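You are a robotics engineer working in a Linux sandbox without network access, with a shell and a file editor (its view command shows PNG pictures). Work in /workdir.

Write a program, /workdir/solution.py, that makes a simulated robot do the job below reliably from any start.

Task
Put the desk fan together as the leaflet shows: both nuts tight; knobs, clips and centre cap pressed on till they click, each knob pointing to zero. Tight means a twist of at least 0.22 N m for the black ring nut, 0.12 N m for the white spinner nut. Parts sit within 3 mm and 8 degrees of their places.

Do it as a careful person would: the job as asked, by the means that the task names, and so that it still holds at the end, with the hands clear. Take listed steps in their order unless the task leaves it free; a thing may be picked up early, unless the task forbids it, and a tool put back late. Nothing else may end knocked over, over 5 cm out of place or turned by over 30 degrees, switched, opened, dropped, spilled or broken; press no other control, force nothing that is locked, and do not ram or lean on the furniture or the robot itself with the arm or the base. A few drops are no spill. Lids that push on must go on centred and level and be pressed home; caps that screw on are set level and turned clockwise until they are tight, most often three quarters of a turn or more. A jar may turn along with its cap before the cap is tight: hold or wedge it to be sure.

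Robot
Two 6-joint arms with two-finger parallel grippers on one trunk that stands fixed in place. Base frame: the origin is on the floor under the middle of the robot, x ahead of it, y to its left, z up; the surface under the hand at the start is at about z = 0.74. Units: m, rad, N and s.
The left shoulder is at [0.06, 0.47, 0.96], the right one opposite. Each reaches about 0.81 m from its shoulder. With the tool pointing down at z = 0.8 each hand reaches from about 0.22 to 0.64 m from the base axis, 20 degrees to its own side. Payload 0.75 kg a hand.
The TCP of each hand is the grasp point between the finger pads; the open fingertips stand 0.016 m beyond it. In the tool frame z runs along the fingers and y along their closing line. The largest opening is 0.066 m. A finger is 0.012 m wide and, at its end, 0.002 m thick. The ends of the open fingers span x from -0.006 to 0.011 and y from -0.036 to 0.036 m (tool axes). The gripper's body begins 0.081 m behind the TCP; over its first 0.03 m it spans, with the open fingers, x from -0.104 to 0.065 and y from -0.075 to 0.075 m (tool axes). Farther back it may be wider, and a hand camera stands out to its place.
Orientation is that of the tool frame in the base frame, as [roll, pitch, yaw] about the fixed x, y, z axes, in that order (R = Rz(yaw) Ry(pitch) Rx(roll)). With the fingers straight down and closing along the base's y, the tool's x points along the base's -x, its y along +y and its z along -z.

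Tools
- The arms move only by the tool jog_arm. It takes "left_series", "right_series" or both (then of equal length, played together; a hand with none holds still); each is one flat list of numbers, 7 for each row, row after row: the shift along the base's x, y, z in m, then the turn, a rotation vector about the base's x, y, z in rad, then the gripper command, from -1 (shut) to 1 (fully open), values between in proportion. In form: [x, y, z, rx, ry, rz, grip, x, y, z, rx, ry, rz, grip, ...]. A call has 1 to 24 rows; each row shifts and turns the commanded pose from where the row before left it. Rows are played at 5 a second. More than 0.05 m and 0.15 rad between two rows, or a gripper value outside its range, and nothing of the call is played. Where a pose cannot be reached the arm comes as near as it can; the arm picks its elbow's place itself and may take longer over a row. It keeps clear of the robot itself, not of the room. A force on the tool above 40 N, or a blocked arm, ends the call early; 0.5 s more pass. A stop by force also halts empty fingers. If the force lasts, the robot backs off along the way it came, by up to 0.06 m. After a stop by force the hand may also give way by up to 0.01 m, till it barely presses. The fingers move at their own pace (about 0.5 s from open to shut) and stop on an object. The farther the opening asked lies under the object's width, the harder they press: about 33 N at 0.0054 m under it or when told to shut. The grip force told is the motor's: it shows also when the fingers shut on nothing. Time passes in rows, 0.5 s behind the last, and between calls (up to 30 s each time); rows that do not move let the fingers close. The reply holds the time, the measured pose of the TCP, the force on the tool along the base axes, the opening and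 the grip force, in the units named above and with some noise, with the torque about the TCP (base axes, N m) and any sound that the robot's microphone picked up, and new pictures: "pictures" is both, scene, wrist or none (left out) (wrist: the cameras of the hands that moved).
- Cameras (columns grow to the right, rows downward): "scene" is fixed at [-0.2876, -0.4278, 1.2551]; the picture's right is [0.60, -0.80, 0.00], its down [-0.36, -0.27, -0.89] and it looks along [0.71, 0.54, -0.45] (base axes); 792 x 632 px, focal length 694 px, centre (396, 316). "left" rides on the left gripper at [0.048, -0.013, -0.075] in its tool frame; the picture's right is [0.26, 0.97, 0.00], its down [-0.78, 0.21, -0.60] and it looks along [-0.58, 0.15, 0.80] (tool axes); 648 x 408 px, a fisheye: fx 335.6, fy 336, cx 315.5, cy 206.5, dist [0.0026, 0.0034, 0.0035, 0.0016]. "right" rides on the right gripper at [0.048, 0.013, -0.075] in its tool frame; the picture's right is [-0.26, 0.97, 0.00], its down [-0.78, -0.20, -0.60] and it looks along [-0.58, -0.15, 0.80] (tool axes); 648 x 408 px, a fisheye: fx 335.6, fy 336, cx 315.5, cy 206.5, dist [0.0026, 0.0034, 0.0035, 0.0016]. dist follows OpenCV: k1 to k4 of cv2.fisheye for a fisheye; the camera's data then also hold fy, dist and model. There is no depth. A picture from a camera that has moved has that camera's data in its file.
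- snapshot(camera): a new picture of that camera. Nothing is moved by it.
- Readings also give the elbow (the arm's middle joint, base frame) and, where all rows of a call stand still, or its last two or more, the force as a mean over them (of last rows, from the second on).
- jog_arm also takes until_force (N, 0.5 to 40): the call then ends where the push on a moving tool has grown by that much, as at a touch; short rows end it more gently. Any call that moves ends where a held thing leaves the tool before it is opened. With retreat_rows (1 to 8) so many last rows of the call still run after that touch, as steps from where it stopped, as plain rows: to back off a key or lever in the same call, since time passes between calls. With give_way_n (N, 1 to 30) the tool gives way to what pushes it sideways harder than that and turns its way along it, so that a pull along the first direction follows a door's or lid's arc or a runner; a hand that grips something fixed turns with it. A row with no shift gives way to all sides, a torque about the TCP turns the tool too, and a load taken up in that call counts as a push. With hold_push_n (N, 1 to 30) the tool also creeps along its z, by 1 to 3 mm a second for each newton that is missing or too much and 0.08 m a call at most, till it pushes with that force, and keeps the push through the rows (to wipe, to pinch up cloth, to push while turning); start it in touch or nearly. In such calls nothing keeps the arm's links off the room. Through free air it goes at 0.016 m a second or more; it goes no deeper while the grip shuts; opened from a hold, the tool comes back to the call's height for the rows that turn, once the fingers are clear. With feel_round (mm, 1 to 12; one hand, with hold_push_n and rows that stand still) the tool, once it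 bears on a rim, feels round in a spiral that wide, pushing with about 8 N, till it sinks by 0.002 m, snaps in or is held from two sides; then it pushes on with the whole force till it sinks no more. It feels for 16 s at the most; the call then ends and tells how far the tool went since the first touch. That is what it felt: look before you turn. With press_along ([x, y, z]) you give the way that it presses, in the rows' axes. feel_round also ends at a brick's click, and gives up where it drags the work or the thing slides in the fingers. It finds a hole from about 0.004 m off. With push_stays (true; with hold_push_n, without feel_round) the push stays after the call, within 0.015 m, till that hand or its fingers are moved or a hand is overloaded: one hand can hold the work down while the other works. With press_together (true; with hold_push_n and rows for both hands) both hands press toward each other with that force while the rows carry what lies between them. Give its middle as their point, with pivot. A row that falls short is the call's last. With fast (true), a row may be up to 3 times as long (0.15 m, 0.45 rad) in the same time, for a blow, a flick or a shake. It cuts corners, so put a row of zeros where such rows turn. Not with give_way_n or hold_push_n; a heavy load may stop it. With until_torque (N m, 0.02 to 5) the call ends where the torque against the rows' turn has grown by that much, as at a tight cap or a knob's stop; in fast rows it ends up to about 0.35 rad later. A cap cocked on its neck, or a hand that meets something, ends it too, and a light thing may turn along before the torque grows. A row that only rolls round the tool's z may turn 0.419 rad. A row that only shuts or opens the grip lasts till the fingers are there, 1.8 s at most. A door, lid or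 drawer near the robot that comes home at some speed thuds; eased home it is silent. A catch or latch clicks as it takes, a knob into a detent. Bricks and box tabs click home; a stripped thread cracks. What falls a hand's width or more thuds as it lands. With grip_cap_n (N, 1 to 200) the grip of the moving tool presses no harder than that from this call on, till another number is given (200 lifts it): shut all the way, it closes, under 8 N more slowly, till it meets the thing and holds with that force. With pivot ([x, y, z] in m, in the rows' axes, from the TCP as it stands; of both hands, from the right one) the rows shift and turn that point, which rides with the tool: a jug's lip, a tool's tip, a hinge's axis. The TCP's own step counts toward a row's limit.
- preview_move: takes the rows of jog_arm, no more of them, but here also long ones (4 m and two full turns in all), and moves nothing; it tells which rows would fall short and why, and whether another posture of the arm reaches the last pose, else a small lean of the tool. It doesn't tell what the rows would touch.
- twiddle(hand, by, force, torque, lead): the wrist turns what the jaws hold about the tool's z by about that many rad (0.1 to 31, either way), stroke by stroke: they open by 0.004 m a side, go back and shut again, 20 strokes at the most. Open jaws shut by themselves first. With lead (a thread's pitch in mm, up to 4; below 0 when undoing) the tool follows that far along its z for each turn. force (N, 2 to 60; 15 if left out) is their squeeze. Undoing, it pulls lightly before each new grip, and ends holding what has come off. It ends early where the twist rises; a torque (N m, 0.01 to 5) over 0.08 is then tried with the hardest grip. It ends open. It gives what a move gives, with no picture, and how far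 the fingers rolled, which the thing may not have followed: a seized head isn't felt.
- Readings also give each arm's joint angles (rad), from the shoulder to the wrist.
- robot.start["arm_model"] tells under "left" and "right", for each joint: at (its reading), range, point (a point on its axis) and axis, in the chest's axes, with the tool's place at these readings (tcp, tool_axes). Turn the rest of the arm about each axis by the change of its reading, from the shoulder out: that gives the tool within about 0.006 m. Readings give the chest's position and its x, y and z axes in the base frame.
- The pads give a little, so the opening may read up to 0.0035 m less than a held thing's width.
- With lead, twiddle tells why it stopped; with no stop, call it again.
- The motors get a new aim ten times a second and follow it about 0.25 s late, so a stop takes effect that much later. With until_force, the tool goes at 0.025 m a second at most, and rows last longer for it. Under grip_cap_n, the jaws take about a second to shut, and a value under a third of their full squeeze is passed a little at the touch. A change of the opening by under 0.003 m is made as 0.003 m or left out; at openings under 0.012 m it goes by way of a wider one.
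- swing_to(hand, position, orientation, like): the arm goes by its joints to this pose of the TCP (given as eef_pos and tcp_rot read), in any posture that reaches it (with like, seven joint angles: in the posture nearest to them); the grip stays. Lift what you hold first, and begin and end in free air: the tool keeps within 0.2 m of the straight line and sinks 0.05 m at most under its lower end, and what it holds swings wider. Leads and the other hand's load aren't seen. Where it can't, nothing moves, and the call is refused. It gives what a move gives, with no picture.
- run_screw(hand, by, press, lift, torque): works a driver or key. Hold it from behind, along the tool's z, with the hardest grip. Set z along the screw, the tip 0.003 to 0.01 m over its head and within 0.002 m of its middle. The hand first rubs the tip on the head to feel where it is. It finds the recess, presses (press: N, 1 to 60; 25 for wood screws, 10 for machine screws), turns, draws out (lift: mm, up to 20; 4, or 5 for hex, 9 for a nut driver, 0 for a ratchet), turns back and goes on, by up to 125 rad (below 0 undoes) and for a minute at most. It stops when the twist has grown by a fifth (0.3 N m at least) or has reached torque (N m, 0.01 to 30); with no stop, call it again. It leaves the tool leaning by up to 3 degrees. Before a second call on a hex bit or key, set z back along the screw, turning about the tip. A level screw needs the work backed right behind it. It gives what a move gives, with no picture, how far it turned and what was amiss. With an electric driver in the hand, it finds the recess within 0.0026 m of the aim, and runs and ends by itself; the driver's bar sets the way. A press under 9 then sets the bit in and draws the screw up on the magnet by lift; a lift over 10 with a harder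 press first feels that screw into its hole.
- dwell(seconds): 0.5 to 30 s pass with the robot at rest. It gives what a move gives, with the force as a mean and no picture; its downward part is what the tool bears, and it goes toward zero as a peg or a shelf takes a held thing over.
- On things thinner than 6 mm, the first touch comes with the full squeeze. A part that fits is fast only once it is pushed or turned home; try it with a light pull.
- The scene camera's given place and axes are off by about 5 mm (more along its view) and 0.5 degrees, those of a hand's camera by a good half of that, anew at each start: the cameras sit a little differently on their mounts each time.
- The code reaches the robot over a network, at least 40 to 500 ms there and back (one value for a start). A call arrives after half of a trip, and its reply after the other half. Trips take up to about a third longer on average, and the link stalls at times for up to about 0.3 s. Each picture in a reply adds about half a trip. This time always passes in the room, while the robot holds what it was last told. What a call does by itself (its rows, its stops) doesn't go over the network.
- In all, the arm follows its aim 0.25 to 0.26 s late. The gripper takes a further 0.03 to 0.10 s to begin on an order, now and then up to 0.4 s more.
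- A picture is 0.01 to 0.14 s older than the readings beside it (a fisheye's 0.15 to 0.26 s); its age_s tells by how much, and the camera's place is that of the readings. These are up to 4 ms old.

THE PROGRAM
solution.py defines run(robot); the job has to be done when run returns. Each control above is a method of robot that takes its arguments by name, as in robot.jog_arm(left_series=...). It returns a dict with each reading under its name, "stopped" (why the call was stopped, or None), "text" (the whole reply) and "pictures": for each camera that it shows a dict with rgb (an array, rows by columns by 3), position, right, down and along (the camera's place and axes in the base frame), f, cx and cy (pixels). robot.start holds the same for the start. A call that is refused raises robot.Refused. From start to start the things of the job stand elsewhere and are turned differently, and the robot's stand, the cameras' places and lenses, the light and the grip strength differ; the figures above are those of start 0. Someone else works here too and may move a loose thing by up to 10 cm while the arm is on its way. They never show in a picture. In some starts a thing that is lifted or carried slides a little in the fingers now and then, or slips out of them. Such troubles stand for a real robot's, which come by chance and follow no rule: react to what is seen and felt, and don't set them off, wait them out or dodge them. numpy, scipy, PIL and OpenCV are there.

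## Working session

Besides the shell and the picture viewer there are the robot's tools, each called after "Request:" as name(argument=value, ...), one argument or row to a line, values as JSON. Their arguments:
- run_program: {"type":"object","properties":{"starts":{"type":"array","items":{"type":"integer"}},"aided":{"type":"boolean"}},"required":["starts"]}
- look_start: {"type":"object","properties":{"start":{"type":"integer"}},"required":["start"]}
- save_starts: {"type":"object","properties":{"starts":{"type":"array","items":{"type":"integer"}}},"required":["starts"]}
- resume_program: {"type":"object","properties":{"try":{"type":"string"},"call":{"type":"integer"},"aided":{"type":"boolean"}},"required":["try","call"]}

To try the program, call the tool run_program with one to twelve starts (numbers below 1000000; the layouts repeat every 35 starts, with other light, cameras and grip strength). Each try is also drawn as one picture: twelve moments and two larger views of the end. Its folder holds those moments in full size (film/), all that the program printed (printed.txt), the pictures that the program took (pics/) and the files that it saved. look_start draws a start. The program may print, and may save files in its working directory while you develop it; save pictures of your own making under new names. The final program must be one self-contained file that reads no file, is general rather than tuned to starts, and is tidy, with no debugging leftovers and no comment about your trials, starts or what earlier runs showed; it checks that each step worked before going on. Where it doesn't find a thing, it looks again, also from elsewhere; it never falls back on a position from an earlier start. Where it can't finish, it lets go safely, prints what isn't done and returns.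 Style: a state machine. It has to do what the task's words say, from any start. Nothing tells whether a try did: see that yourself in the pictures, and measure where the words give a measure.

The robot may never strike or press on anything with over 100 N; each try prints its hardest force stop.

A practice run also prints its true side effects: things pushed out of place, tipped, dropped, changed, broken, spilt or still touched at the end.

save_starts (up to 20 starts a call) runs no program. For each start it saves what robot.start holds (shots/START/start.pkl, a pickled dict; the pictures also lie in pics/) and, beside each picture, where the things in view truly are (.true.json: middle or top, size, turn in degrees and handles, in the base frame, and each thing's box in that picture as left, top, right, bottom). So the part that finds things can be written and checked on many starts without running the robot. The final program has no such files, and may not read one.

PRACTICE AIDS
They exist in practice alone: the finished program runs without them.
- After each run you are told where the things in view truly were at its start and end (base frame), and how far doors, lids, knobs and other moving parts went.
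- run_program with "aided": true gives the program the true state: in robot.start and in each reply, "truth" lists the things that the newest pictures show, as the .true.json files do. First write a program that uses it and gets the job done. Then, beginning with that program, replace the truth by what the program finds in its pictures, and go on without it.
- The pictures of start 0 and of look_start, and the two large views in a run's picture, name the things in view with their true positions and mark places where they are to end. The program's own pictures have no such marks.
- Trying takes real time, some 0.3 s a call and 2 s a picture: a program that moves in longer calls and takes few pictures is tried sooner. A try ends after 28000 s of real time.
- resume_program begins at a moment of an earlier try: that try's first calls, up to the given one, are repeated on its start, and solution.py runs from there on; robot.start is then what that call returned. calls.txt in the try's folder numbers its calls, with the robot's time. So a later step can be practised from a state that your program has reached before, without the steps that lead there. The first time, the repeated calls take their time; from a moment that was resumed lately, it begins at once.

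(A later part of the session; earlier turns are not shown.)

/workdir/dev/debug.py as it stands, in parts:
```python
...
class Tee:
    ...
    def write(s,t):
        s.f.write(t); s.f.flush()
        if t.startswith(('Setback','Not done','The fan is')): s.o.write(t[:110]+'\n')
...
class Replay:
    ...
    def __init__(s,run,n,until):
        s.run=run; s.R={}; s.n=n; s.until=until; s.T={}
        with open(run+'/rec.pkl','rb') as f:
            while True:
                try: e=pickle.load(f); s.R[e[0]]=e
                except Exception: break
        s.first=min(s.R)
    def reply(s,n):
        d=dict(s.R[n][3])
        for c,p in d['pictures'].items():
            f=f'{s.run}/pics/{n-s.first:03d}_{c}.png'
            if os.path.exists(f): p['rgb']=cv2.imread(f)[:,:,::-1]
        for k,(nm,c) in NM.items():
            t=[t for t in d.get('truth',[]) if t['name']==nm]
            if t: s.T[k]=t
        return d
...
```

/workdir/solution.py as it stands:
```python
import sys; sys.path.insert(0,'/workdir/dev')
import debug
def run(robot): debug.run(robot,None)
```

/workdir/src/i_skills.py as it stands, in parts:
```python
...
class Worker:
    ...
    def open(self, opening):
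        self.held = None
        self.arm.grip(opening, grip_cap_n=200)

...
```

```bash
cd /workdir && cat src/g_finding.py && cat dev/xp.py
```

```text
from f_arm import *  # BUILD-DROP

# ----------------------------------------------------------------------------------------------
# Finding things.  Pictures are laid flat onto a map of the table; a part's colour and size tell
# where it may be, and its edges tell how it lies.
# ----------------------------------------------------------------------------------------------

TABLE_Z, BOARD_Z = 0.74, 0.748
BOARD_HALF = np.array([0.175, 0.39])
CELL = 2 * MM
MAP = np.stack(np.meshgrid(np.arange(0.16, 0.76, CELL), np.arange(-0.68, 0.68, CELL), indexing="ij"), -1)


def overhead(view, z):
    """The picture's log colours on the map at this height; not a number where it shows nothing."""
    points = lifted(MAP.reshape(-1, 2), z)
    pixels = view.project(apply(inverse(view.pose), points))
    offsets = view.pose[:3, 3] - points
    seen = view.sees(pixels) & (offsets[:, 2] > (0.5 if view.fisheye else 0.2) * norm(offsets, axis=1))
    logs = np.log(view.colours(pixels.reshape(MAP.shape)) + 12)
    logs[~seen.reshape(MAP.shape[:2])] = np.nan
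    return logs


def standing_out(logs, kind):
    """For each cell, in how many directions a small part's tint is stronger inside its outline than outside."""
    tint = cv2.GaussianBlur(logs @ kind.tint[0], (0, 0), 0.6)
    total, known = np.zeros((2, *tint.shape), np.float32)
    for angle in np.arange(16) * math.pi / 8:
        inner, outer = (np.roll(tint, np.round(along(angle)[:2] * radius / CELL).astype(int), (0, 1))
                        for radius in (0.65 * kind.radius, 1.1 * kind.radius + 6 * MM))
        contrast = np.tanh((inner - outer) / np.float32(0.35))
        shown = np.isfinite(contrast)
        total += np.where(shown, contrast, 0)
        known += shown
    enough = known >= 11
    return enough * cv2.dilate(enough * total / np.maximum(known, 14), np.ones((3, 3), np.uint8)), enough


def tinted(logs, kind, inset):
    """For each cell, how far its colour departs from the board's toward a large part's tint."""
    known = np.isfinite(logs[..., 0])
    sample = logs[known & (inset > 20 * MM)]
    if len(sample) < 1500:
        return np.zeros((2, *known.shape))
    excess = (np.nan_to_num(logs - np.median(sample, 0)) @ kind.tint.T).min(-1)
    if kind is WHITE_GUARD:
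        excess = cv2.morphologyEx(np.clip(excess, -0.3, 1), cv2.MORPH_TOPHAT, np.ones((4, 4), np.uint8)) * (excess > 0.2)
    return np.array([np.clip(excess - 0.1, 0, 1) * ((inset > 0) | (kind.tint is not BRIGHT)), known])


def likelihoods(views, kinds, board):
    """For each kind, a map of how well the pictures agree that such a part lies there."""
    sums = {kind: np.zeros((2, *MAP.shape[:2]), np.float32) for kind in kinds}
    inset, near = board.inset(MAP), board.near(MAP)
    for view in views:
        low, high = overhead(view, BOARD_Z + 7 * MM), overhead(view, BOARD_Z + 22 * MM)
        for kind in sums:
            sums[kind] += standing_out(low, kind) if kind.small else tinted(high, kind, inset) * near
    return {kind: cv2.GaussianBlur(total / (seen + 0.4), (0, 0), 1.5 if kind.small else 0.4 * kind.radius / CELL)
            for kind, (total, seen) in sums.items()}


def peaks(scores, apart, count):
    """The best places of a map with their scores, at least so far apart."""
    scores = scores * (scores == cv2.dilate(scores, np.ones((5, 5), np.uint8)))
    for _ in range(count):
        best = np.unravel_index(np.argmax(scores), scores.shape)
        if scores[best] <= 0:
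            return
        yield MAP[best], float(scores[best])
        scores = np.where(norm(MAP - MAP[best], axis=-1) < apart, 0, scores)


class Board:
    """The grey board that the parts lie on or next to."""

    def __init__(self, views):
        slopes = []
        for view in views:
            blue = cv2.GaussianBlur(overhead(view, BOARD_Z) @ np.float32([-1, 0, 1]), (0, 0), 1)
            slopes.append(np.clip(np.gradient(blue), -0.05, 0.05))
        slopes = (np.nansum(slopes, 0) / (np.isfinite(slopes).sum(0) + 1)).astype(np.float32)
        middle = (np.array(MAP.shape[:2]) - 1) / 2
        half = np.round(BOARD_HALF / CELL).astype(int)
        options = []
        for yaw in np.arange(-10, 10.1, 0.5) * DEG:
            spin = rot_z(yaw)[:2, :2]
            warp = np.c_[spin.T, middle[::-1] - spin.T @ middle[::-1]]
            score = 0
            for axis in (0, 1):
                slope = cv2.warpAffine(slopes[axis], warp, MAP.shape[1::-1], flags=cv2.INTER_LINEAR | cv2.WARP_INVERSE_MAP)
                line = cv2.blur(slope, (2 * half[1], 1) if axis == 0 else (1, 2 * half[0]), borderType=cv2.BORDER_CONSTANT)
                score = score + np.roll(line, half[axis], axis) - np.roll(line, -half[axis], axis)
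            best = np.unravel_index(np.argmax(score), score.shape)
            options.append((score[best], yaw, MAP[0, 0] + (middle + spin @ (best - middle)) * CELL))
        _, yaw, centre = max(options, key=lambda option: option[0])
        self.pose = pose([*centre, BOARD_Z], rot_z(yaw))

    def local(self, points):
        return (np.asarray(points)[..., :2] - self.pose[:2, 3]) @ self.pose[:2, :2]

    def inset(self, points):
        """How far inside the board's edge these points lie."""
        return (BOARD_HALF - np.abs(self.local(points))).min(-1)

    def near(self, points):
        """Which points lie on the board or beside it, short of the leaflet behind."""
        return (self.inset(points) > -0.16) & (np.abs(self.local(points)[..., 0] + 0.015) < BOARD_HALF[0] + 0.055)

    def ground(self, points):
        return np.where(self.inset(points) > -3 * MM, BOARD_Z, TABLE_Z)

    def outward(self, point):
        """The heading of the nearest edge."""
        local = self.local(point)
        axis = np.argmin(BOARD_HALF - np.abs(local))
        return heading(self.pose[:2, axis] * np.sign(local[axis]))


def lying(kind, place, rotation, ground):
    """The pose of a part, turned so, whose middle is over the place and whose foot is at that height."""
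    where = pose([*place, 0] - rotation[:, 2] * kind.height / 2, rotation)
    return raised(where, ground - apply(where, kind.skin)[:, 2].min())


def ways_to_lie(kind, place, board):
    """Groups of poses in which such a part may rest at the place, each with how far it may tilt
    from them and how likely it is."""
    spins = [rot_z(yaw * DEG) for yaw in range(0, 1 if kind.small else kind.period, 15)]
    inset = board.inset(place)
    grounds = [z for z, near in ((BOARD_Z, inset > -10 * MM), (TABLE_Z, inset < 10 * MM - 0.8 * kind.radius)) if near]
    groups = [([lying(kind, place, spin, z) for spin in spins], 0.5 * DEG, 1.0) for z in grounds]
    if -kind.radius - 10 * MM < inset < 10 * MM:
        out = board.outward(place)
        least = math.asin(min((BOARD_Z - TABLE_Z) / (2 * kind.radius), 1))
        tips = [rot_z(out) @ rot_y(tilt) for tilt in least * np.array([1.1, 1.5, 1.9]) if tilt < 50 * DEG]
        groups.append(([lying(kind, place, tip @ spin, TABLE_Z) for tip in tips for spin in spins], 4 * DEG, 0.93))
    if kind.small:
        sides = [rot_z(yaw * DEG) @ rot_y(90 * DEG) for yaw in range(0, 180, 20)]
        groups.append(([lying(kind, place, side, board.ground(place)) for side in sides], 1 * DEG, 0.85))
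    return groups


def spun(where, kind, step):
    """The pose turned about its own axis through all that the kind's symmetry leaves open."""
    return [where @ round_about(yaw) for yaw in range(0, kind.period or 1, step)]


def pointed(view, where):
    """A knob's pose, turned so that its y runs along the light mark on its top."""
    turns = spun(where, SPEED_KNOB, 5)
    mark = np.linspace((0, 3, 16), (0, 9.5, 16), 6) * MM
    pixels = np.array([view.project(apply(inverse(view.pose) @ turned, mark)) for turned in turns])
    light = view.colours(pixels)[..., 1] * view.sees(pixels.reshape(-1, 2)).reshape(pixels.shape[:2])
    return turns[np.argmax(light.mean(1))]


def pin_down(view, kind, guesses, shift, twist, reach=0.0, blockers=()):
    """Like sight, and with a second search for the turn about the axis where small marks alone show it."""
    fit = sight(view, kind.body, guesses, shift, twist, reach, blockers)
    if kind in KNOBS:
        return sight(view, kind.body, [pointed(view, fit.pose)], shift, twist, 0.0, blockers)
    if kind.small or not reach:
        return fit
    again = sight(view, kind.body, spun(fit.pose, kind, kind.period // 18), shift, twist, 5 * MM, blockers)
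    return max(fit, again, key=lambda fit: fit.support)


def end_for_end(views, kind, where):
    """The pose, turned over if the end that shows best says so: the blind hole is in the underside."""
    ends = [(sense * unit(apply(inverse(where), view.pose[:3, 3]) - z * UP)[2], sense, z, view)
            for view in views for z, sense in ((kind.height - 0.8 * MM, 1), (0.0, -1))]
    facing, sense, z, view = max(ends, key=lambda end: end[0])
    if kind not in (*KNOBS, SPINNER_NUT, CLIP, CAP) or facing < 0.35:
        return where
    rings = [lifted(rounded_outline(*[share * kind.radius] * 3, 12)[0], z) for share in (0.12, 0.65)]
    centre, around = (view.colours(view.project(apply(inverse(view.pose) @ where, ring))).mean(1) + 5 for ring in rings)
    hollow = np.median(centre) < 0.76 * np.quantile(around, 0.3)
    return where @ pose(kind.height * UP, DOWN) if hollow == (sense > 0) else where


def examine(views, kind, place, board, reach, blockers=()):
    """How such a part lies near the place, as these pictures show it."""
    options = []
    for guesses, tilt, odds in ways_to_lie(kind, place, board):
        fits = [pin_down(view, kind, guesses, (reach, reach, 1 * MM), (tilt, tilt, 10 * DEG), reach, blockers) for view in views]
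        best = max(fits, key=lambda fit: fit.support)
        apart = np.mean([min(norm(Thing(kind, fit.pose).middle - Thing(kind, best.pose).middle), 8 * MM) for fit in fits])
        options.append((np.mean([fit.support for fit in fits]) * odds - apart / (25 * MM), best))
    return max(options, key=lambda option: option[0])[1]


def best_views(views, kind, place):
    """The pictures that show most of such a part at the place, the nearest and fullest first."""
    points = kind.skin[::7] + [*place, BOARD_Z]
    shares = {view: view.sees(view.project(apply(inverse(view.pose), points))).mean() for view in views}
    return sorted((view for view in views if shares[view] > (0.95 if kind.small else 0.5)),
                  key=lambda view: norm(view.pose[:3, 3] - points.mean(0)) / shares[view])


def find_things(views, kinds, board, known=()):
    """The parts of these kinds that the pictures show besides those that are known.  Larger ones
    are sought first, since a piece of one may look like a smaller one."""
    things, maps = [], likelihoods(views, kinds, board)
    find_things.options = []  # DEBUG
    for kind in sorted(maps, key=lambda kind: -kind.radius):
        others = [*known, *things]
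        blockers = [(thing.kind.body, thing.pose) for thing in others if not thing.kind.small]
        options = []
        for place, score in peaks(maps[kind] * board.near(MAP), min(2 * kind.radius, 50 * MM), 20):
            if score < 0.3 * kind.small or sum(support > 0.75 for support, _ in options) >= kinds.count(kind):
                break
            showing = best_views(views, kind, place)[:3]
            if showing and not any(thing.covers(place) for thing in others):
                fit = examine(showing, kind, place, board, 7 * MM if kind.small else 30 * MM, blockers)
                options.append((fit.support * (0.5 + 0.6 * score if kind.small else 1), Thing(kind, fit.pose)))
                find_things.options.append((options[-1][1], fit.support, score))  # DEBUG
        options.sort(key=lambda option: -option[0])
        things += [thing for support, thing in options[:kinds.count(kind)] if support > 0.55]
    return things


def level_at(x, y, yaw):
    return pose([x, y, BOARD_Z], rot_z(yaw))


def find_landmarks(views, board):
    """The stand and the guards on the board, from cameras that may be some degrees off."""
    marks = []
    find_landmarks.log = []  # DEBUG
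    for kind, scores in likelihoods(views, (STAND, *GUARDS), board).items():
        for place, _ in peaks(scores, 70 * MM, 5):
            fits = [pin_down(view, kind, spun(level_at(*place, 0), kind, 15), 20 * MM, (3 * DEG, 3 * DEG, 10 * DEG), 55 * MM)
                    for view in best_views(views, kind, place)[:3]]
            best = max(fits, key=lambda fit: fit.support, default=Fit(None))
            find_landmarks.log.append((kind.name[:5], [round(f.support, 2) for f in fits]))  # DEBUG
            if best.support > 0.56:
                marks.append(Thing(kind, level_at(*best.pose[:2, 3], yaw_of(best.pose))))
                break
    return marks


class Gauge:
    """Finds each arm's joint offsets from how large parts that stand on the board show in its pictures."""

    def __init__(self, arms):
        self.arms, self.sightings = arms, []
        self.places = np.zeros((0, 3))

    def misses(self, x, sightings):
        errors, places = dict(zip(self.arms, x[:18].reshape(2, 9))), x[18:].reshape(-1, 3)
        rows = [(errors[arm] - USUAL_ERRORS) / np.repeat([0.04, 2 * MM, 4 * MM], [6, 2, 1]) for arm in self.arms]
        rows.append((places - self.places).ravel())
        for arm, joints, number, where, weight in sightings:
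            camera = arm.tool_at(joints, errors[arm]) @ arm.mount
            miss = weight @ difference(inverse(camera) @ level_at(*places[number]), where)
            rows.append(miss / (1 + miss @ miss / 40) ** 0.25)
        return np.concatenate(rows)

    def add(self, marks, views, doubt):
        """Take these pictures of the marks into account.  The marks may lie off by the doubt."""
        first = len(self.places)
        self.places = np.r_[self.places, [[*mark.pose[:2, 3], yaw_of(mark.pose)] for mark in marks]]
        for reach in (doubt, 8 * MM):
            twist, sightings = reach / 0.5, list(self.sightings)
            for number, mark in enumerate(marks, first):
                for view in best_views(views, mark.kind, mark.pose[:2, 3]):
                    guesses = [mark.pose @ pose(rotation=rot_z(yaw)) for yaw in (0, -twist, twist)]
                    fit = sight(view, mark.kind.body, guesses, reach / 2, twist, reach)
                    if fit.support > 0.55 and fit.count > 150:
                        weight = np.linalg.cholesky(np.linalg.inv(fit.covariance + spread_of(0.3 * MM, 0.002))).T
                        sightings.append((view.arm, view.joints, number, fit.where, weight))
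            x = np.r_[self.arms[0].errors, self.arms[1].errors, self.places.ravel()]
            x = least_squares(self.misses, x, x_scale=0.01, args=(sightings,), max_nfev=15).x
            self.arms[0].errors, self.arms[1].errors = x[:18].reshape(2, 9)
            self.places = x[18:].reshape(-1, 3)
            for mark, place in zip(marks, self.places[first:]):
                mark.pose = level_at(*place)
            for view in views:
                view.arm.locate(view)
        self.sightings = sightings

    @property
    def sure(self):
        return all(sum(sighting[0] is arm for sighting in self.sightings) >= 3 for arm in self.arms)
"""experiment harness (aided)"""
import sys; sys.path.insert(0,'/workdir/dev'); sys.path.insert(0,'/workdir/src')
from base import Rec, extra, truth, load
from f_arm import *
from scipy.optimize import least_squares
import pickle, os
np.set_printoptions(precision=2,suppress=True,linewidth=200)
NAMES={'stand':('desk fan stand',(0,-22,72)),'white guard':('small white guard',(0,0,24.5)),'teal guard':('small teal guard',(0,0,22)),'propeller':('small orange propeller',(5.5,1.5,10)),
 'spacer':('hub spacer',(0,0,4.2)),'speed knob':('black speed knob',(0,0,8)),'timer knob':('red timer knob',(0,0,8)),'ring nut':('black ring nut',(0,0,5)),'spinner nut':('white spinner nut',(0,0,7.3)),'clip':('rim clip',(0,0,6.3)),'cap':('centre cap',(0,0,7))}
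BODIES={k.name:k.body for k in(STAND,SPEED_KNOB,TIMER_KNOB,WHITE_GUARD,RING_NUT,SPACER,PROPELLER,SPINNER_NUT,TEAL_GUARD,CLIP,CAP)}; BODIES['cap']=CAP.body
U=np.array([1e3]*3+[57.3]*3)
class X:
    def __init__(s,robot):
        s.robot=Rec(robot)
        if len(robot.start.get('pictures') or {})<3:
            d=pickle.load(open(f'/workdir/shots/{start_no()%35}/start.pkl','rb')); d.pop('truth',None); robot.start=s.robot.start={**d,**robot.start,'pictures':d['pictures']}
        s.link=Link(s.robot); s.arms={h:Arm(s.link,h) for h in('left','right')}; s.T={}; s.note(robot.start)
        call=s.link.call
        def c(control,**kw):
            r=call(control,**kw); s.note(r); return r
        s.link.call=c
    def note(s,r):
        for k,(n,c) in NAMES.items():
            t=truth(r,n)
            if t: s.T[k]=t
    def tp(s,k,i=0):
        t=s.T[k][i]; R=rot_z(t['yaw']*DEG); return pose(np.array(t['centre'])-R@np.array(NAMES[k][1])*MM,R)
    def say(s,a,t='',*keys):
        r=s.link.latest; T=a.tool
        print(f"[{s.robot.n}] {t} t={r['time_s']} p={T[:3,3]*1e3} F={r[a.name+'_contact_force']} M={r[a.name+'_torque']} gap={a.gap*1e3:.1f} gf={r[a.name+'_gripper_force']} {extra(r)}")
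        for k in keys: print('     ',k,[(t['centre'],t['yaw'],t['tilt']) for t in s.T[k]])
    def tt(s,a,*keys):
        s.link.call('snapshot',camera=a.name); print('     ',*[(k,[(t['centre'],t['yaw'],t['tilt']) for t in s.T[k]]) for k in keys])
    def travel(s,a,target,z=0.985,**kw):
        def raised_(T):
            T=T.copy(); T[2,3]=max(T[2,3],z)
            for i in range(60):
                if a.joints_for(T)[2]>JOINT_RANGE[0,2]+0.05: break
                T[:2,3]-=unit(T[:2,3]-a.shoulder[:2])*0.003
            return T
        here=a.tool; A_,B=raised_(here),raised_(target)
        assert a.slack(a.joints_for(target))>-0.05,a.joints_for(target)
        r=a.follow(a.line(here,A_)+[a.joints_for(B)]+a.line(B,target),**{'rest':2,**kw})
        if r['stopped']: s.say(a,'STOP in travel')
        return r
    def park(s,a): s.travel(a,pose([0.28,0.42*a.side,1.02],DOWN),rest=0)
    def settle(s,a,target,held=np.eye(4),quiet=True,**kw):
        n=s.robot.n; a.settle(target,held,**kw)
        if not quiet: print('   settle',s.robot.n-n,difference(target,a.tool@held)*U)
    def both(s,a,k,held,S,stack,seat,t='',sd=(.0015,.0015,.0015,.04,.04,.04),v=None,reach=0):
        v=v or a.look(); kf=max((s.fit(v,k,a.tool@held@round_about(y),sd,blockers=[(stack,inverse(v.pose)@S)]) for y in ((-6,-3,0,3,6) if 'guard' in k else (0,))),key=lambda f:f.support)
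        f=s.fit(v,stack,S,(.003,.003,.002,.01,.01,.03),blockers=[(BODIES[k],kf.where)],reach=reach)
        print('  ',t,'dS',difference(f.world,S)*U,round(f.support,2),f.count,'part-seat',difference(kf.world,f.world@seat)*U,round(kf.support,2),kf.count,[(t['centre'],t['yaw'],t['tilt']) for t in s.T[k]][:1])
        return f.world,inverse(a.tool)@kf.world
    def fit(s,v,k,W,sd=(.003,.003,.001,.003,.003,.05),reach=0,blockers=(),spreads=(4,3,2,1.5,1,.8,.8)):
        w=inverse(v.pose)@W; b=BODIES[k] if isinstance(k,str) else k; w2=slide(v,b,w,reach,blockers)[1] if reach else w
        f=fit_edges(v,b,w2,w,spread_of(sd[:3],sd[3:],v.pose[:3,:3].T),blockers,spreads); f.world=v.pose@f.where; return f
    def view_pose(s,a,target,dist,yaw,lean,look=(-0.35,0.14,0.92)):
        R=hand_turn(yaw,lean); l=unit(np.array(look)*[1,a.side,1]); return pose(np.array(target)-R@(l*dist+a.mount[:3,3]),R)
    def calibrate(s):
        S=s.tp('stand'); S[2,3]=0.748
        for a in s.arms.values(): s.park(a)
        for a in s.arms.values():
            r=s.travel(a,pose([0.42,0.2*a.side,0.97],DOWN),look=True)
            a.mount,sup=fit_mount(View(r['pictures'][a.name]),a.mount,a.gap); O=[]
            az=heading(S[:3,3]-a.shoulder)
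            for dist,dy,lean in((.27,0,.2),(.27,-.9,.1),(.27,.9,.1),(.33,0,.55),(.27,-.5,.45),(.27,.5,.45),(.26,1.5,0),(.26,-1.5,0),(.33,0,.1)):
                T=s.view_pose(a,S[:3,3]+[0,0,.06],dist,az+dy,lean)
                if a.slack(a.joints_for(T))<0 or T[2,3]<0.93: continue
                v=a.view(s.travel(a,T,z=0.95,look=True)); w=slide(v,BODIES['stand'],inverse(v.pose)@S,45)[1]
                f=fit_edges(v,BODIES['stand'],w,w,spread_of(0.012,0.06),spreads=(6,4,4,3,2,1.5,1,.8))
                if f.support>0.55: O.append((v.joints,f))
            def res(x): return np.concatenate([x[:6]/.04,(x[6:]-[0,0,.004])/.002]+[np.linalg.cholesky(np.linalg.inv(f.covariance+spread_of(0.0003,0.002))).T@difference(inverse(a.tool_at(q,x)@a.mount)@S,f.where) for q,f in O])
            o=least_squares(res,np.zeros(9),x_scale=.01); a.errors=o.x; print(a.name,'mount',round(sup,2),len(O),'errors',o.x[:6]/DEG,o.x[6:]*1e3,round(o.cost))
            s.park(a)
    def save(s,name): pickle.dump((s.T,{h:{k:v for k,v in a.__dict__.items() if k!='link'} for h,a in s.arms.items()},getattr(s,'keep',None)),open(f'/workdir/view/{name}.pkl','wb')); print('saved',name,'at call',s.robot.n)
    def load(s,name,resync=False):
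        s.T,d,s.keep=pickle.load(open(f'/workdir/view/{name}.pkl','rb'))
        for h,a in s.arms.items():
            a.__dict__.update(d[h])
            if resync: a.aim=a.joints+np.mean(friction_lag(a.joints),0)
        s.note(s.robot.start)
    def fingers(s,a): return ()
    def hover(s,a,G,h): return pose([0,0,h])@G
    def pick(s,a,k,W,G,opening,h=0.035,blockers=(),sd=(.004,.004,.001,.003,.003,.1),lift=0.03,hover=0.012):
        """G: tool pose in the part frame"""
        a.opening=opening
        v=a.view(s.travel(a,pose([0,0,h])@W@G,look=True)); f=s.fit(v,k,W,sd,reach=20,blockers=blockers)
        print('  refit',k,difference(f.world,W)*U,round(f.support,2),f.count); W=f.world
        s.settle(a,pose([0,0,hover])@W@G,height=.003,quiet=False); a.move(W@G,rest=1,pace=0.012); s.settle(a,W@G,tolerance=.001,quiet=False)
        before=inverse(a.tool)@W
        v=a.view(a.grip(0,rest=3,look=True)); s.say(a,'shut')
        v=a.view(a.move(pose([0,0,lift])@a.tool,rest=2,look=True,pace=0.02))
        f=s.fit(v,k,a.tool@before,(.002,.002,.002,.03,.03,.05)); held=inverse(a.tool)@f.world
        print('  inhand',difference(held,before)*U,round(f.support,2),f.count,'held',held[:3,3]*1e3)
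        return held
    def screw(s,a,k,S,st,z,grip_z,width,light,tight,way=1,n=12):
        """z: height of the nut's underside over the stand's origin"""
        for i in range(n):
            a.grip(width+0.012,rest=1,grip_cap_n=200); a.relax(); r=a.roll(-way*2.7-a.joints[5],rest=2,pictures='wrist'); v=a.view(r)
            f=s.fit(v,st,S,(.003,.003,.002,.01,.01,.05),blockers=[(BODIES[k],inverse(v.pose)@S@pose([0,0,z]))]); S=f.world
            g=s.fit(v,k,S@pose([0,0,z]),(.0004,.0004,.001,.003,.003,.001),blockers=[(st,f.where)]); d=inverse(S)@g.world; z=d[2,3]
            T=pose(g.world[:3,3]+S[:3,2]*(grip_z+.016),turn_between(a.tool[:3,2],-S[:3,2])@a.tool[:3,:3]); c=s.robot.n; a.settle(T,tolerance=.0006,height=.0012); c=s.robot.n-c
            e=difference(T,a.tool)*U; a.grip(0,rest=2,grip_cap_n=light); a.bear(np.eye(4),1.5,rest=0); q=a.joints[5]
            r=a.roll(way*5.3,until_torque=0.08); s.link.call('snapshot',camera=a.name)
            print(f'stroke z={z*1e3:.1f} sup {f.support:.2f} {g.support:.2f} settle {c}',e[:5],f'by {a.joints[5]-q:.2f} t={r["time_s"]}',(a.tool-T)[:3,3]*1e3,r[a.name+'_torque'],r[a.name+'_gripper_force'],extra(r)[:40],*[(t['centre'],t['yaw']) for t in s.T[k]+s.T['stand']])
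            if r['stopped']: break
            z-=0.0008
        a.grip(0,rest=2,grip_cap_n=200); a.bear(np.eye(4),6,rest=1)
        for i in range(8):
            m=way*a.reading('torque')[2]; s.link.call('snapshot',camera=a.name); print('  tighten',round(a.joints[5],3),m,extra(s.link.latest),*[(t['centre'],t['yaw']) for t in s.T[k]+s.T['stand']])
            if m>=tight: break
            a.roll(way*np.clip((tight+0.05-m)/7,0.01,0.05),rest=1)
        a.relax(); a.grip(width+0.012)
        return S
    def thread(s,a,k,held,S,st,entry,yaw,sd=(.001,.001,.001,.02,.02,.001),clear=0.156,name=None,depth=0.004,feel=True):
        seat=pose([0,0,entry],rot_z(yaw)); T=lambda h:pose([0,0,h])@S@seat; h=max(clear-entry,0.012)
        v=a.view(s.travel(a,T(h)@inverse(held),z=0.97,look=True)); S,held=s.both(a,k,held,S,st,seat,'high',v=v,reach=10,sd=sd)
        s.settle(a,T(0.004),held,height=.002,tolerance=.001,quiet=False); S,held=s.both(a,k,held,S,st,seat,'low',sd=sd)
        s.settle(a,T(0.003),held,height=.0015,tolerance=.0005,quiet=False)
        if name: s.keep=(S,held,seat); s.save(name)
        a.move(T(-depth)@inverse(held),free=False,rest=1,pace=.003); e=difference(a.tool@held,T(0))*U; s.say(a,'plain'); print(e)
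        if e[2]>-depth*500 and feel:
            a.feel(held); s.say(a,'feel'); print(difference(a.tool@held,T(0))*U)
        return s.both(a,k,held,S,st,seat,'in',sd=sd)+(seat,)
def start_no(): return int(os.getcwd().split('start')[-1])

def moved(body,at): return body.moved(at)
def top_grip(z,yaw,lean=0,x=0,y=0): return pose([x,y,z],hand_turn(yaw,lean))@pose([-.0025,0,-.016])
```

```bash
cd /workdir && ls runs | tail -8; ls runs/035_start24 runs/035_start24/pics | head -60; head -30 runs/035_start24/calls.txt; grep -n "" runs/035_start7/log.txt | sed -n 60,140p | cut -c1-220
```

```text
034_start25
034_start30
034_start32
034_start33
034_start4
034_start7
035_start24
035_start7
runs/035_start24:
calls.txt
film
film.png
log.txt
ov
pics
printed.txt
rec.pkl
snap
solution.py

runs/035_start24/pics:
000_left.json
000_left.png
000_right.json
000_right.png
000_scene.json
000_scene.png
004_left.json
004_left.png
005_left.json
005_left.png
006_left.json
006_left.png
008_left.json
008_left.png
009_left.json
009_left.png
011_left.json
011_left.png
014_right.json
014_right.png
015_right.json
015_right.png
016_right.json
016_right.png
018_right.json
018_right.png
019_right.json
019_right.png
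021_right.json
021_right.png
022_right.json
022_right.png
024_right.json
024_right.png
025_right.json
025_right.png
027_right.json
027_right.png
030_left.json
030_left.png
031_left.json
031_left.png
033_left.json
033_left.png
034_left.json
034_left.png
036_left.json
1 2.6 s jog_arm
2 5.6 s jog_arm
3 7.2 s jog_arm
4 9.5 s jog_arm
5 11.9 s jog_arm
6 14.8 s jog_arm
7 17.0 s jog_arm
8 19.1 s jog_arm
9 22.1 s jog_arm
10 23.7 s jog_arm
11 26.1 s jog_arm
12 28.5 s jog_arm
13 31.6 s jog_arm
14 33.7 s jog_arm
15 35.8 s jog_arm
16 52.2 s jog_arm
17 55.5 s jog_arm
18 58.8 s jog_arm
19 62.0 s jog_arm
20 66.4 s jog_arm
21 71.1 s jog_arm
22 74.4 s jog_arm
23 77.8 s jog_arm
24 81.0 s jog_arm
25 84.2 s jog_arm
26 116.7 s jog_arm
27 120.9 s jog_arm
28 125.6 s jog_arm
29 127.0 s jog_arm
30 128.6 s jog_arm
60:[137] == inspect t=406 cpu=105
61:[138]   fan sup 0.79/344 d [-0.4  0.5  0.4  0.  -0.2  0. ]  
62:[138]   on fan sup 0.87/106 d [ 0.4 -0.2  0.4  0.6  0.3  0.7]  TRUE-seat [-0.3 -0.2 -0.5] yaw 0 tilt 0
63:[138] == choose t=408 cpu=106
64:   PLAN timer knob left at [380.8  82.9] lean 20 cost 1.7 MOUNT [ 32. -66.]
65:[138] == approach t=408 cpu=106
66:[139]   loose sup 0.92/106 d [-2.5  0.2  1.  -0.4  0.3 -0.4] at [378.3  83.1 749.1] yaw 81 tilt 0 TRUE [384.  83. 756.] yaw 82.0 tilt 0
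67:[140]   loose sup 0.88/106 d [-0.9  0.8 -0.3  0.1 -0.4  0.7] at [377.4  83.9 748.9] yaw 82 tilt 0 TRUE [384.  83. 756.] yaw 82.0 tilt 0
68:[140] == take t=418 cpu=107
69:[151]   shut [ 5.4 -0.1 21. ] F=[-8.9  8.6  1.9] gap=24.8 
70:[152]   held sup 0.84/79 d [-0.1 -0.4  0.4 -0.5  0.7 -0.3]  
71:[152] == offer t=436 cpu=107
72:[154]   held sup 0.73/79 d [-0.2 -0.1  0.4  0.3 -0.3 -0.3]  
73:[154]   fan sup 0.65/332 d [ 0.1  0.   0.9 -0.   0.6  0.1] part-seat [-2.2  1.3 18.8  0.4 -0.8 -0.2] TRUE-seat [-2.6  0.4 17.5] yaw 0 tilt 0
74:[154] == insert t=446 cpu=108
75:[156]   held sup 0.74/79 d [ 0.1  0.1 -0.2  0.2 -0.4 -0.2]  
76:[156]   fan sup 0.68/292 d [-0.  -0.1 -0.4 -0.3  0.3 -0.3] part-seat [-0.2 -0.6 12.5  0.6 -0.6  0.1] TRUE-seat [-1.6 -1.6 10.5] yaw 1 tilt 1
77:[164]   aimed [ 0.1  0.6 -0.2  1.7 -2.  -5.8] F=[ 0.5 -0.8  2. ] gap=24.8 TRUE-seat [0.4 0.4 7.5] yaw 0 tilt 2
78:[166]   probed -1.3 F=[ 0.2 -2.8  3.9] gap=24.8 TRUE-seat [0.4 0.4 0.5] yaw 0 tilt 2
79:[167]   held sup 0.71/79 d [-0.  -0.1  0.1  0.  -0.3  0.1]  
80:[167]   fan sup 0.65/258 d [-0.2  0.5  0.2  0.1 -0.2 -0.2] part-seat [ 0.6  0.5  1.9  0.1 -0.1  0. ] TRUE-seat [0.4 0.4 0.5] yaw 0 tilt 2
81:[168]   seated 0.9 F=[ 0.2 -2.8  3.9] gap=24.8 TRUE-seat [0.4 0.4 0.5] yaw 0 tilt 2
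82:[168] == press t=459 cpu=108
83:[169]   bear 4 F=[  4.  -12.3  11.8] gap=24.8 
84:[170]   bear 8 F=[-3.8 12.  15.6] gap=24.8 
85:[171]   bear 12 F=[-0.2  1.9 19.9] gap=24.8 
86:[172] !! heard: snap
87:[172]   bear 16 F=[ 3.8 -5.8 24.6] gap=24.8 
88:[174] == inspect t=470 cpu=108
89:[175]   fan sup 0.63/395 d [ 0.4 -0.1  0.3  0.1 -0.1  0.2]  
90:[175]   on fan sup 0.80/89 d [ 0.4  0.4 -0.2 -0.2  1.4  0.3]  TRUE-seat [ 0.4  0.4 -0.5] yaw 0 tilt 0
91:[175] == choose t=471 cpu=108
92:   PLAN spacer right at [500.7 -31.2] lean 20 cost 0.6 FERRY [496. -80.]
93:[177] == approach t=479 cpu=109
94:[178]   loose sup 0.90/145 d [-0.2  1.1 -0.3  0.1 -0.7  0. ] at [500.6 -30.2 747.5] yaw 0 tilt 1 TRUE [505. -31. 752.] yaw 63.0 tilt 0
95:[179]   loose sup 0.85/144 d [-0.9  0.4  0.3  0.2  0.3  0. ] at [499.6 -29.8 747.8] yaw 0 tilt 1 TRUE [505. -31. 752.] yaw 63.0 tilt 0
96:[179] == take t=487 cpu=110
97:[186]   shut [ 4.6 -0.3 18.6] F=[-3.8 -2.4  3.1] gap=14.9 
98:[187]   held sup 0.82/100 d [ 0.5  0.2  0.4  0.3 -0.5 -0. ]  
99:[187] == put_down t=500 cpu=110
100:[193]   loose sup 0.80/144 d [-0.3 -0.4 -0.8 -0.4  0.2  7.8] at [494.8 -80.6 747.6] yaw -0 tilt 1 TRUE [500. -82. 752.] yaw 56.0 tilt 0
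101:[193] == choose t=510 cpu=110
102:   PLAN white guard left at [555.6 173.4] lean -0 cost 0.0 MOUNT [0. 0.]
103:[194] == rehearse t=515 cpu=111
104:[195]   fan sup 0.70/351 d [ 0.6 -0.1  0.5 -0.3  0.1  0.1]  
105:[195] == approach t=520 cpu=111
106:[196]   loose sup 0.86/404 d [-0.5  0.2 -0.6 -0.3  0.4 -0.1] at [555.1 173.6 747.4] yaw 12 tilt 0 TRUE [560. 174. 772.] yaw -78.0 tilt 0
107:[197]   loose sup 0.86/217 d [ 0.3  0.4 -0.7  0.2 -0.4  0.1] at [555.4 174.  746.7] yaw 12 tilt 0 TRUE [560. 174. 772.] yaw -78.0 tilt 0
108:[197] == take t=527 cpu=112
109:[206]   shut [  2.1 -75.3  44.9] F=[-9.5  4.8  2.9] gap=0.8 
110:Setback in step 'take': the fingers have missed the white guard
111:[206] == recover t=541 cpu=112
112:[209] == survey t=545 cpu=113
113:[238]   gauge [53, 61] [-0.8  0.5  0.2  2.5  0.7 -3. ] [ 0.  -0.   0.5  0.1  0.8  2.6] F=[-7.  14.9 -4.2] gap=65.9 
114:   stand [364.6 -24. ] -78 things whi(555,175) tea(473,-234) pro(352,178) rin(549,339) cen(317,-300) spi(428,346) spa(496,-81) cli(266,-315) cli(343,-238) cli(545,-337) cli(391,-444) 13
115:[238] == choose t=662 cpu=177
116:   PLAN white guard left at [556.  175.2] lean -0 cost 0.0 MOUNT [0. 0.]
117:[238] == rehearse t=662 cpu=177
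118:[239]   fan sup 0.71/301 d [ 1.   0.5  0.6 -0.3  0.1  0.1]  
119:[239] == approach t=696 cpu=178
120:[240]   loose sup 0.87/407 d [-0.4  0.4 -1.  -0.2  0.4 -0.1] at [555.6 175.6 747. ] yaw 11 tilt 0 TRUE [560. 175. 772.] yaw -79.0 tilt 0
121:[241]   loose sup 0.86/221 d [-0.   0.2 -0.4  0.4 -0.1 90. ] at [555.5 175.8 746.7] yaw 101 tilt 0 TRUE [560. 175. 772.] yaw -79.0 tilt 0
122:[241] == take t=703 cpu=179
123:[254]   shut [  2.9 -75.   43.3] F=[-1.7  0.1  3.8] gap=1.9 
124:[255]   held sup 0.33/187 d [-1.1 -2.3 -0.7 -2.1  0.4 -2.5]  
125:[255] == offer t=724 cpu=180
126:[256]   held sup 0.29/193 d [ 0.5 -0.   0.2 -0.5  0.4  5.3]  
127:[256]   fan sup 0.60/226 d [-0.  -0.5  0.1  0.1  0.1 -0.2] part-seat [-1.   0.1 66.2 -0.4  0.3  5.4] TRUE-seat [-2.5  4.4 60.7] yaw 2 tilt 6
128:[257] == insert t=732 cpu=181
129:[263]   held sup 0.28/183 d [ 0.6 -0.7  0.5 -0.7  0.3 -2.4]  
130:[263]   fan sup 0.51/249 d [0.2 3.1 1.7 0.1 0.4 1.4] part-seat [-0.5 -4.2  9.2 -0.5 -0.6 -4.1] TRUE-seat [-1.4  1.1  6.7] yaw -4 tilt 6
131:[269]   aimed [-0.1  0.4  4.3 -2.9 -3.6 -2.2] F=[-0.2 -2.1 -3.4] gap=1.6 TRUE-seat [-2.1 -0.1  7.7] yaw -3 tilt 6
132:[271]   probed 2.6 F=[ 0.7 -3.9  4.5] gap=1.6 TRUE-seat [-2.1  1.9  5.7] yaw -3 tilt 1
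133:[272]   held sup 0.72/170 d [-0.5  3.4  0.6  0.7 -1.4 -0.7]  
134:[272]   fan sup 0.32/205 d [ 1.7 -0.  -0.4  0.2 -0.3 -1.9] part-seat [-1.4  6.4  2.9  0.3 -1.2  1.2] TRUE-seat [-2.1  1.9  5.7] yaw -3 tilt 1
135:[274]   seated -0.8 F=[ 4.1 -6.1  5.5] gap=1.9 TRUE-seat [-2.1  2.9  4.7] yaw -3 tilt 1
136:[276] == inspect t=755 cpu=182
137:[277]   fan sup 0.34/234 d [ 1.6  0.2  2.9  0.2 -0.3  1.6]  
138:[277]   on fan sup 0.35/119 d [ 1.   1.7 -3.2  2.8 -0.4  0.6]  TRUE-seat [-6.1  3.9  3.7] yaw -3 tilt 11
139:[277] == choose t=756 cpu=182
140:   PLAN ring nut left at [549.5 339. ] lean -0 cost 1.3 MOUNT [0. 0.]
```

```bash
cd /workdir && python - <<'E'
import re
s=open('dev/debug.py').read()
s=s.replace("""        s.first=min(s.R)
""","""        s.first=min(s.R)
        calls=[k for k in sorted(s.R) if k>s.first and s.R[k][3]['pictures']]
        names=sorted({int(f.split('_')[0]) for f in os.listdir(run+'/pics') if f.endswith('.png')})
        s.pic=dict(zip(calls,names[len(names)-len(calls):])); s.pic[s.first]=0
""").replace("f=f'{s.run}/pics/{n-s.first:03d}_{c}.png'","f=f'{s.run}/pics/{s.pic[n]:03d}_{c}.png'")
open('dev/debug.py','w').write(s)
E
grep -l "white guard" runs/0[12]*/solution.py | tr '\n' ' '; for r in $(grep -l "pick(.*white guard" runs/0*/solution.py); do echo $r; grep -n "white guard" $r | head -4 | cut -c1-260; grep -n "shut" $(dirname $r)/printed.txt | head -3| cut -c1-200; done
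```

```text
runs/017_start24/solution.py runs/018_start24/solution.py runs/020_start24/solution.py runs/021_start24/solution.py runs/022_start24/solution.py runs/023_start24/solution.py runs/024_start24/solution.py runs/025_start24/solution.py runs/028_start24/solution.py runs/029_start24/solution.py runs/017_start24/solution.py
5:    S=x.tp('stand'); S[2,3]=0.748; W=x.tp('white guard'); W[2,3]=0.748; C=[]
13:    held=x.pick(a,'white guard',W,G,0.02,h=0.04,hover=0.014); x.tt(a,'white guard')
16:    S,held=x.both(a,'white guard',held,S,st,seat,'high',v=v,reach=20,sd=(.001,.001,.001,.02,.02,.02))
18:    S,held=x.both(a,'white guard',held,S,st,seat,'mid',sd=(.001,.001,.001,.02,.02,.02))
5:[18] shut t=251.7 p=[482.61 235.26 791.9 ] F=[-6.9, 2.8, 2.5] M=[-0.12, -0.3, 0.0] gap=3.4 gf=31.1 
```

```bash
cd /workdir && grep -n "shut\|PLAN\|held sup" runs/035_start24/log.txt | cut -c1-170 | tail -42; sed -n 135,175p runs/035_start7/log.txt | cut -c1-200
```

```text
6:   PLAN stand left at [500.4  55.1] lean 20 cost 0.3 SHOVE [355.   0.] -90
11:[41]   shut [32.2 -0.3 83.8] F=[-0.2  0.  -1.2] gap=53.6 
18:   PLAN speed knob left at [590.6 -13. ] lean 40 cost 2.1 MOUNT [-32. -66.]
23:[90]   shut [ 9.3  0.1 19.6] F=[-9.7  9.6  3.3] gap=25.1 
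24:[91]   held sup 0.57/83 d [-0.8  0.7  1.  -0.7 -2.  -0.2]  
26:[93]   held sup 0.56/83 d [ 0.   0.1 -0.   0.3 -0.1 -0.1]  
29:[97]   held sup 0.56/82 d [ 0.1  0.  -0.   0.1 -0.2 -0.1]  
33:[106]   held sup 0.53/84 d [ 0.1  0.1 -0.1  0.1 -0.2 -0.1]  
35:[111]   held sup 0.55/84 d [ 0.   0.  -0.   0.1 -0.  -0.1]  
39:[118]   held sup 0.52/84 d [ 0.3  1.2 -0.3 -1.2 -0.3  0.3]  
51:   PLAN timer knob right at [ 330.8 -314.4] lean 20 cost 1.5 MOUNT [ 32. -66.]
56:[135]   shut [ 5.1  0.4 20.1] F=[-3.4 -0.2  3.2] gap=24.7 
57:[136]   held sup 0.78/77 d [ 0.8 -0.2  1.1  1.2 -0.1 -0.5]  
59:[137]   held sup 0.82/78 d [-0.1 -0.2  0.2 -0.1 -0.4 -0.1]  
62:[142]   held sup 0.74/78 d [-0.1 -0.2  0.2 -0.  -0.4 -0.2]  
66:[153]   held sup 0.72/78 d [-0.1  0.   0.   0.2 -0.2 -0.3]  
80:   PLAN white guard left at [556.2 224.6] lean -0 cost 0.0 MOUNT [0. 0.]
87:[177]   shut [  2.9 -74.2  45.1] F=[12.6 -3.9 -0.5] gap=0.8 
94:   PLAN white guard left at [557.1 225.3] lean -0 cost 0.0 MOUNT [0. 0.]
101:[219]   shut [  2.6 -73.5  45.5] F=[-6.9  2.6  1.4] gap=0.8 
108:   PLAN white guard left at [561.  224.3] lean -0 cost 0.0 MOUNT [0. 0.]
115:[266]   shut [ 2.  74.  43.5] F=[-0.2  0.8  4.7] gap=1.5 
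122:   PLAN white guard left at [559.8 224. ] lean -0 cost 0.0 MOUNT [0. 0.]
129:[312]   shut [ 2.2 74.4 43.4] F=[-5.   3.7  2.1] gap=1.5 
136:   PLAN white guard left at [558.  223.7] lean -0 cost 0.0 MOUNT [0. 0.]
143:[360]   shut [  2.9 -75.   44. ] F=[12.4 -4.3 -0.3] gap=1.1 
150:   PLAN white guard left at [558.6 225.9] lean -0 cost 0.0 MOUNT [0. 0.]
157:[403]   shut [ 1.7 74.7 44.2] F=[ 8.2 -4.7  0. ] gap=0.8 
164:   PLAN white guard left at [557.  225.3] lean -0 cost 0.0 MOUNT [0. 0.]
171:[453]   shut [  2.4 -74.3  45.7] F=[ 6.1 -1.  -0.4] gap=0.8 
178:   PLAN white guard left at [557.3 226.9] lean -0 cost 0.0 MOUNT [0. 0.]
185:[494]   shut [  1.1 -74.6  44. ] F=[-2.7  1.   4.7] gap=1.1 
192:   PLAN white guard left at [558.2 227.7] lean -0 cost 0.0 MOUNT [0. 0.]
199:[542]   shut [ 3.  74.2 45.1] F=[-3.4  1.   0.4] gap=0.8 
[274]   seated -0.8 F=[ 4.1 -6.1  5.5] gap=1.9 TRUE-seat [-2.1  2.9  4.7] yaw -3 tilt 1
[276] == inspect t=755 cpu=182
[277]   fan sup 0.34/234 d [ 1.6  0.2  2.9  0.2 -0.3  1.6]  
[277]   on fan sup 0.35/119 d [ 1.   1.7 -3.2  2.8 -0.4  0.6]  TRUE-seat [-6.1  3.9  3.7] yaw -3 tilt 11
[277] == choose t=756 cpu=182
   PLAN ring nut left at [549.5 339. ] lean -0 cost 1.3 MOUNT [0. 0.]
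[277] == approach t=756 cpu=182
[278]   loose sup 0.85/137 d [-1.4 -1.5 -0.2 -0.8  0.9  0. ] at [548.2 337.5 747.1] yaw 0 tilt 1 TRUE [553. 338. 753.] yaw 46.0 tilt 0
[279]   loose sup 0.84/134 d [ 0.4  0.4  0.1  1.1 -1.3 -0. ] at [548.5 338.  747.2] yaw -0 tilt 0 TRUE [553. 338. 753.] yaw 46.0 tilt 0
[279] == take t=764 cpu=183
[289]   shut [ 0.6  0.2 18.7] F=[12.1 -3.1  0.1] gap=38.9 
[290]   held sup 0.87/107 d [ 0.4 -0.1  0.1 -0.3 -1.3 -0. ]  
[290] == offer t=780 cpu=183
[292]   held sup 0.80/106 d [ 0.   0.1 -0.1  0.7  0.3 -0. ]  
[292]   fan sup 0.36/224 d [-1.6  6.1  3.8  0.2 -0.1  1.4] part-seat [-0.2 -6.2 59.3  0.5  0.6 -1.5] TRUE-seat [-2.1 -6.1 62.5] yaw 0 tilt 2
[295] == insert t=794 cpu=186
[300]   held sup 0.84/99 d [ 0.  -0.   0.1 -0.1 -0.1 -0. ]  
[300]   fan sup 0.38/205 d [ 0.9 -1.4  0.5 -0.2  0.2 -0.6] part-seat [-1.8  1.1 15.3  0.3 -0.   0.5] TRUE-seat [-1.1 -0.1 18.5] yaw 0 tilt 2
[305]   aimed [-0.   0.1  3.7 -0.6 -9.6  1.3] F=[ 0.7 -1.7 -2.7] gap=38.9 TRUE-seat [-0.1 -1.1 20.5] yaw 0 tilt 3
[307]   probed 1.8 F=[ 5.3 -9.9 10. ] gap=38.9 TRUE-seat [ 1.9 -2.1 12.5] yaw 0 tilt 2
[308]   held sup 0.79/98 d [0.  0.  0.5 1.1 0.4 0. ]  
[308]   fan sup 0.36/194 d [-0.3 -0.5 -0.4 -0.2  0.2 -0.1] part-seat [ 1.5 -1.2  9.5  1.  -0.8  0.1] TRUE-seat [ 1.9 -3.1 12.5] yaw 0 tilt 2
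[312]   seated 4.2 F=[-2.7  5.2  8.4] gap=38.9 TRUE-seat [ 3.9 -7.1 12.5] yaw 0 tilt 2
[312] == catch_thread t=814 cpu=186
[316]   first stroke 97.6 F=[ 1.1 -2.5  6.7] gap=39.4 TRUE-seat [ 2.9 -7.1 12.5] yaw 0 tilt 1
[319]   fan sup 0.48/241 d [ 1.7 -0.3  2.4  0.4 -0.5 -0.5]  
[319]   on fan sup 0.42/113 d [-0.3 -0.3  2.4 -0.   0.  -0. ]  TRUE-seat [ 2.9 -7.1  9.5] yaw 0 tilt 15
[327] !! stopped in row 12 (left hand): the torque grew by the amount asked; the commanded pose is now the measured one
[327]   stroke 1 95.9 1.47 F=[-6.7 11.8  0.3] gap=38.3 
[327] == tighten t=843 cpu=186
[329]   twist 0.043 1.458 F=[-9.9 16.8 -0.4] gap=37.8 
[330]   twist 0.034 1.503 F=[-7.2 11.8  1.7] gap=37.8 
[331]   twist 0.097 1.547 F=[-1.4  2.7  5.2] gap=37.8 
[332]   twist 0.098 1.588 F=[ 1.4 -1.9  7.7] gap=37.8 
[333]   twist 0.022 1.633 F=[-10.9  16.8   0.2] gap=37.8 
[334]   twist 0.169 1.673 F=[ 4.7 -7.6 10.1] gap=37.8 
[335]   twist 0.053 1.708 F=[-9.  13.1  1.4] gap=37.8 
[336]   twist 0.06 1.762 F=[-10.4  17.8   1.1] gap=37.8 
[337]   twist 0.054 1.811 F=[-5.3  8.9  3.6] gap=37.8 
[338]   twist 0.094 1.853 F=[-7.2 10.8  2.3] gap=37.8 
[339]   twist 0.109 1.897 F=[-11.3  17.5   1.1] gap=37.8 
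```

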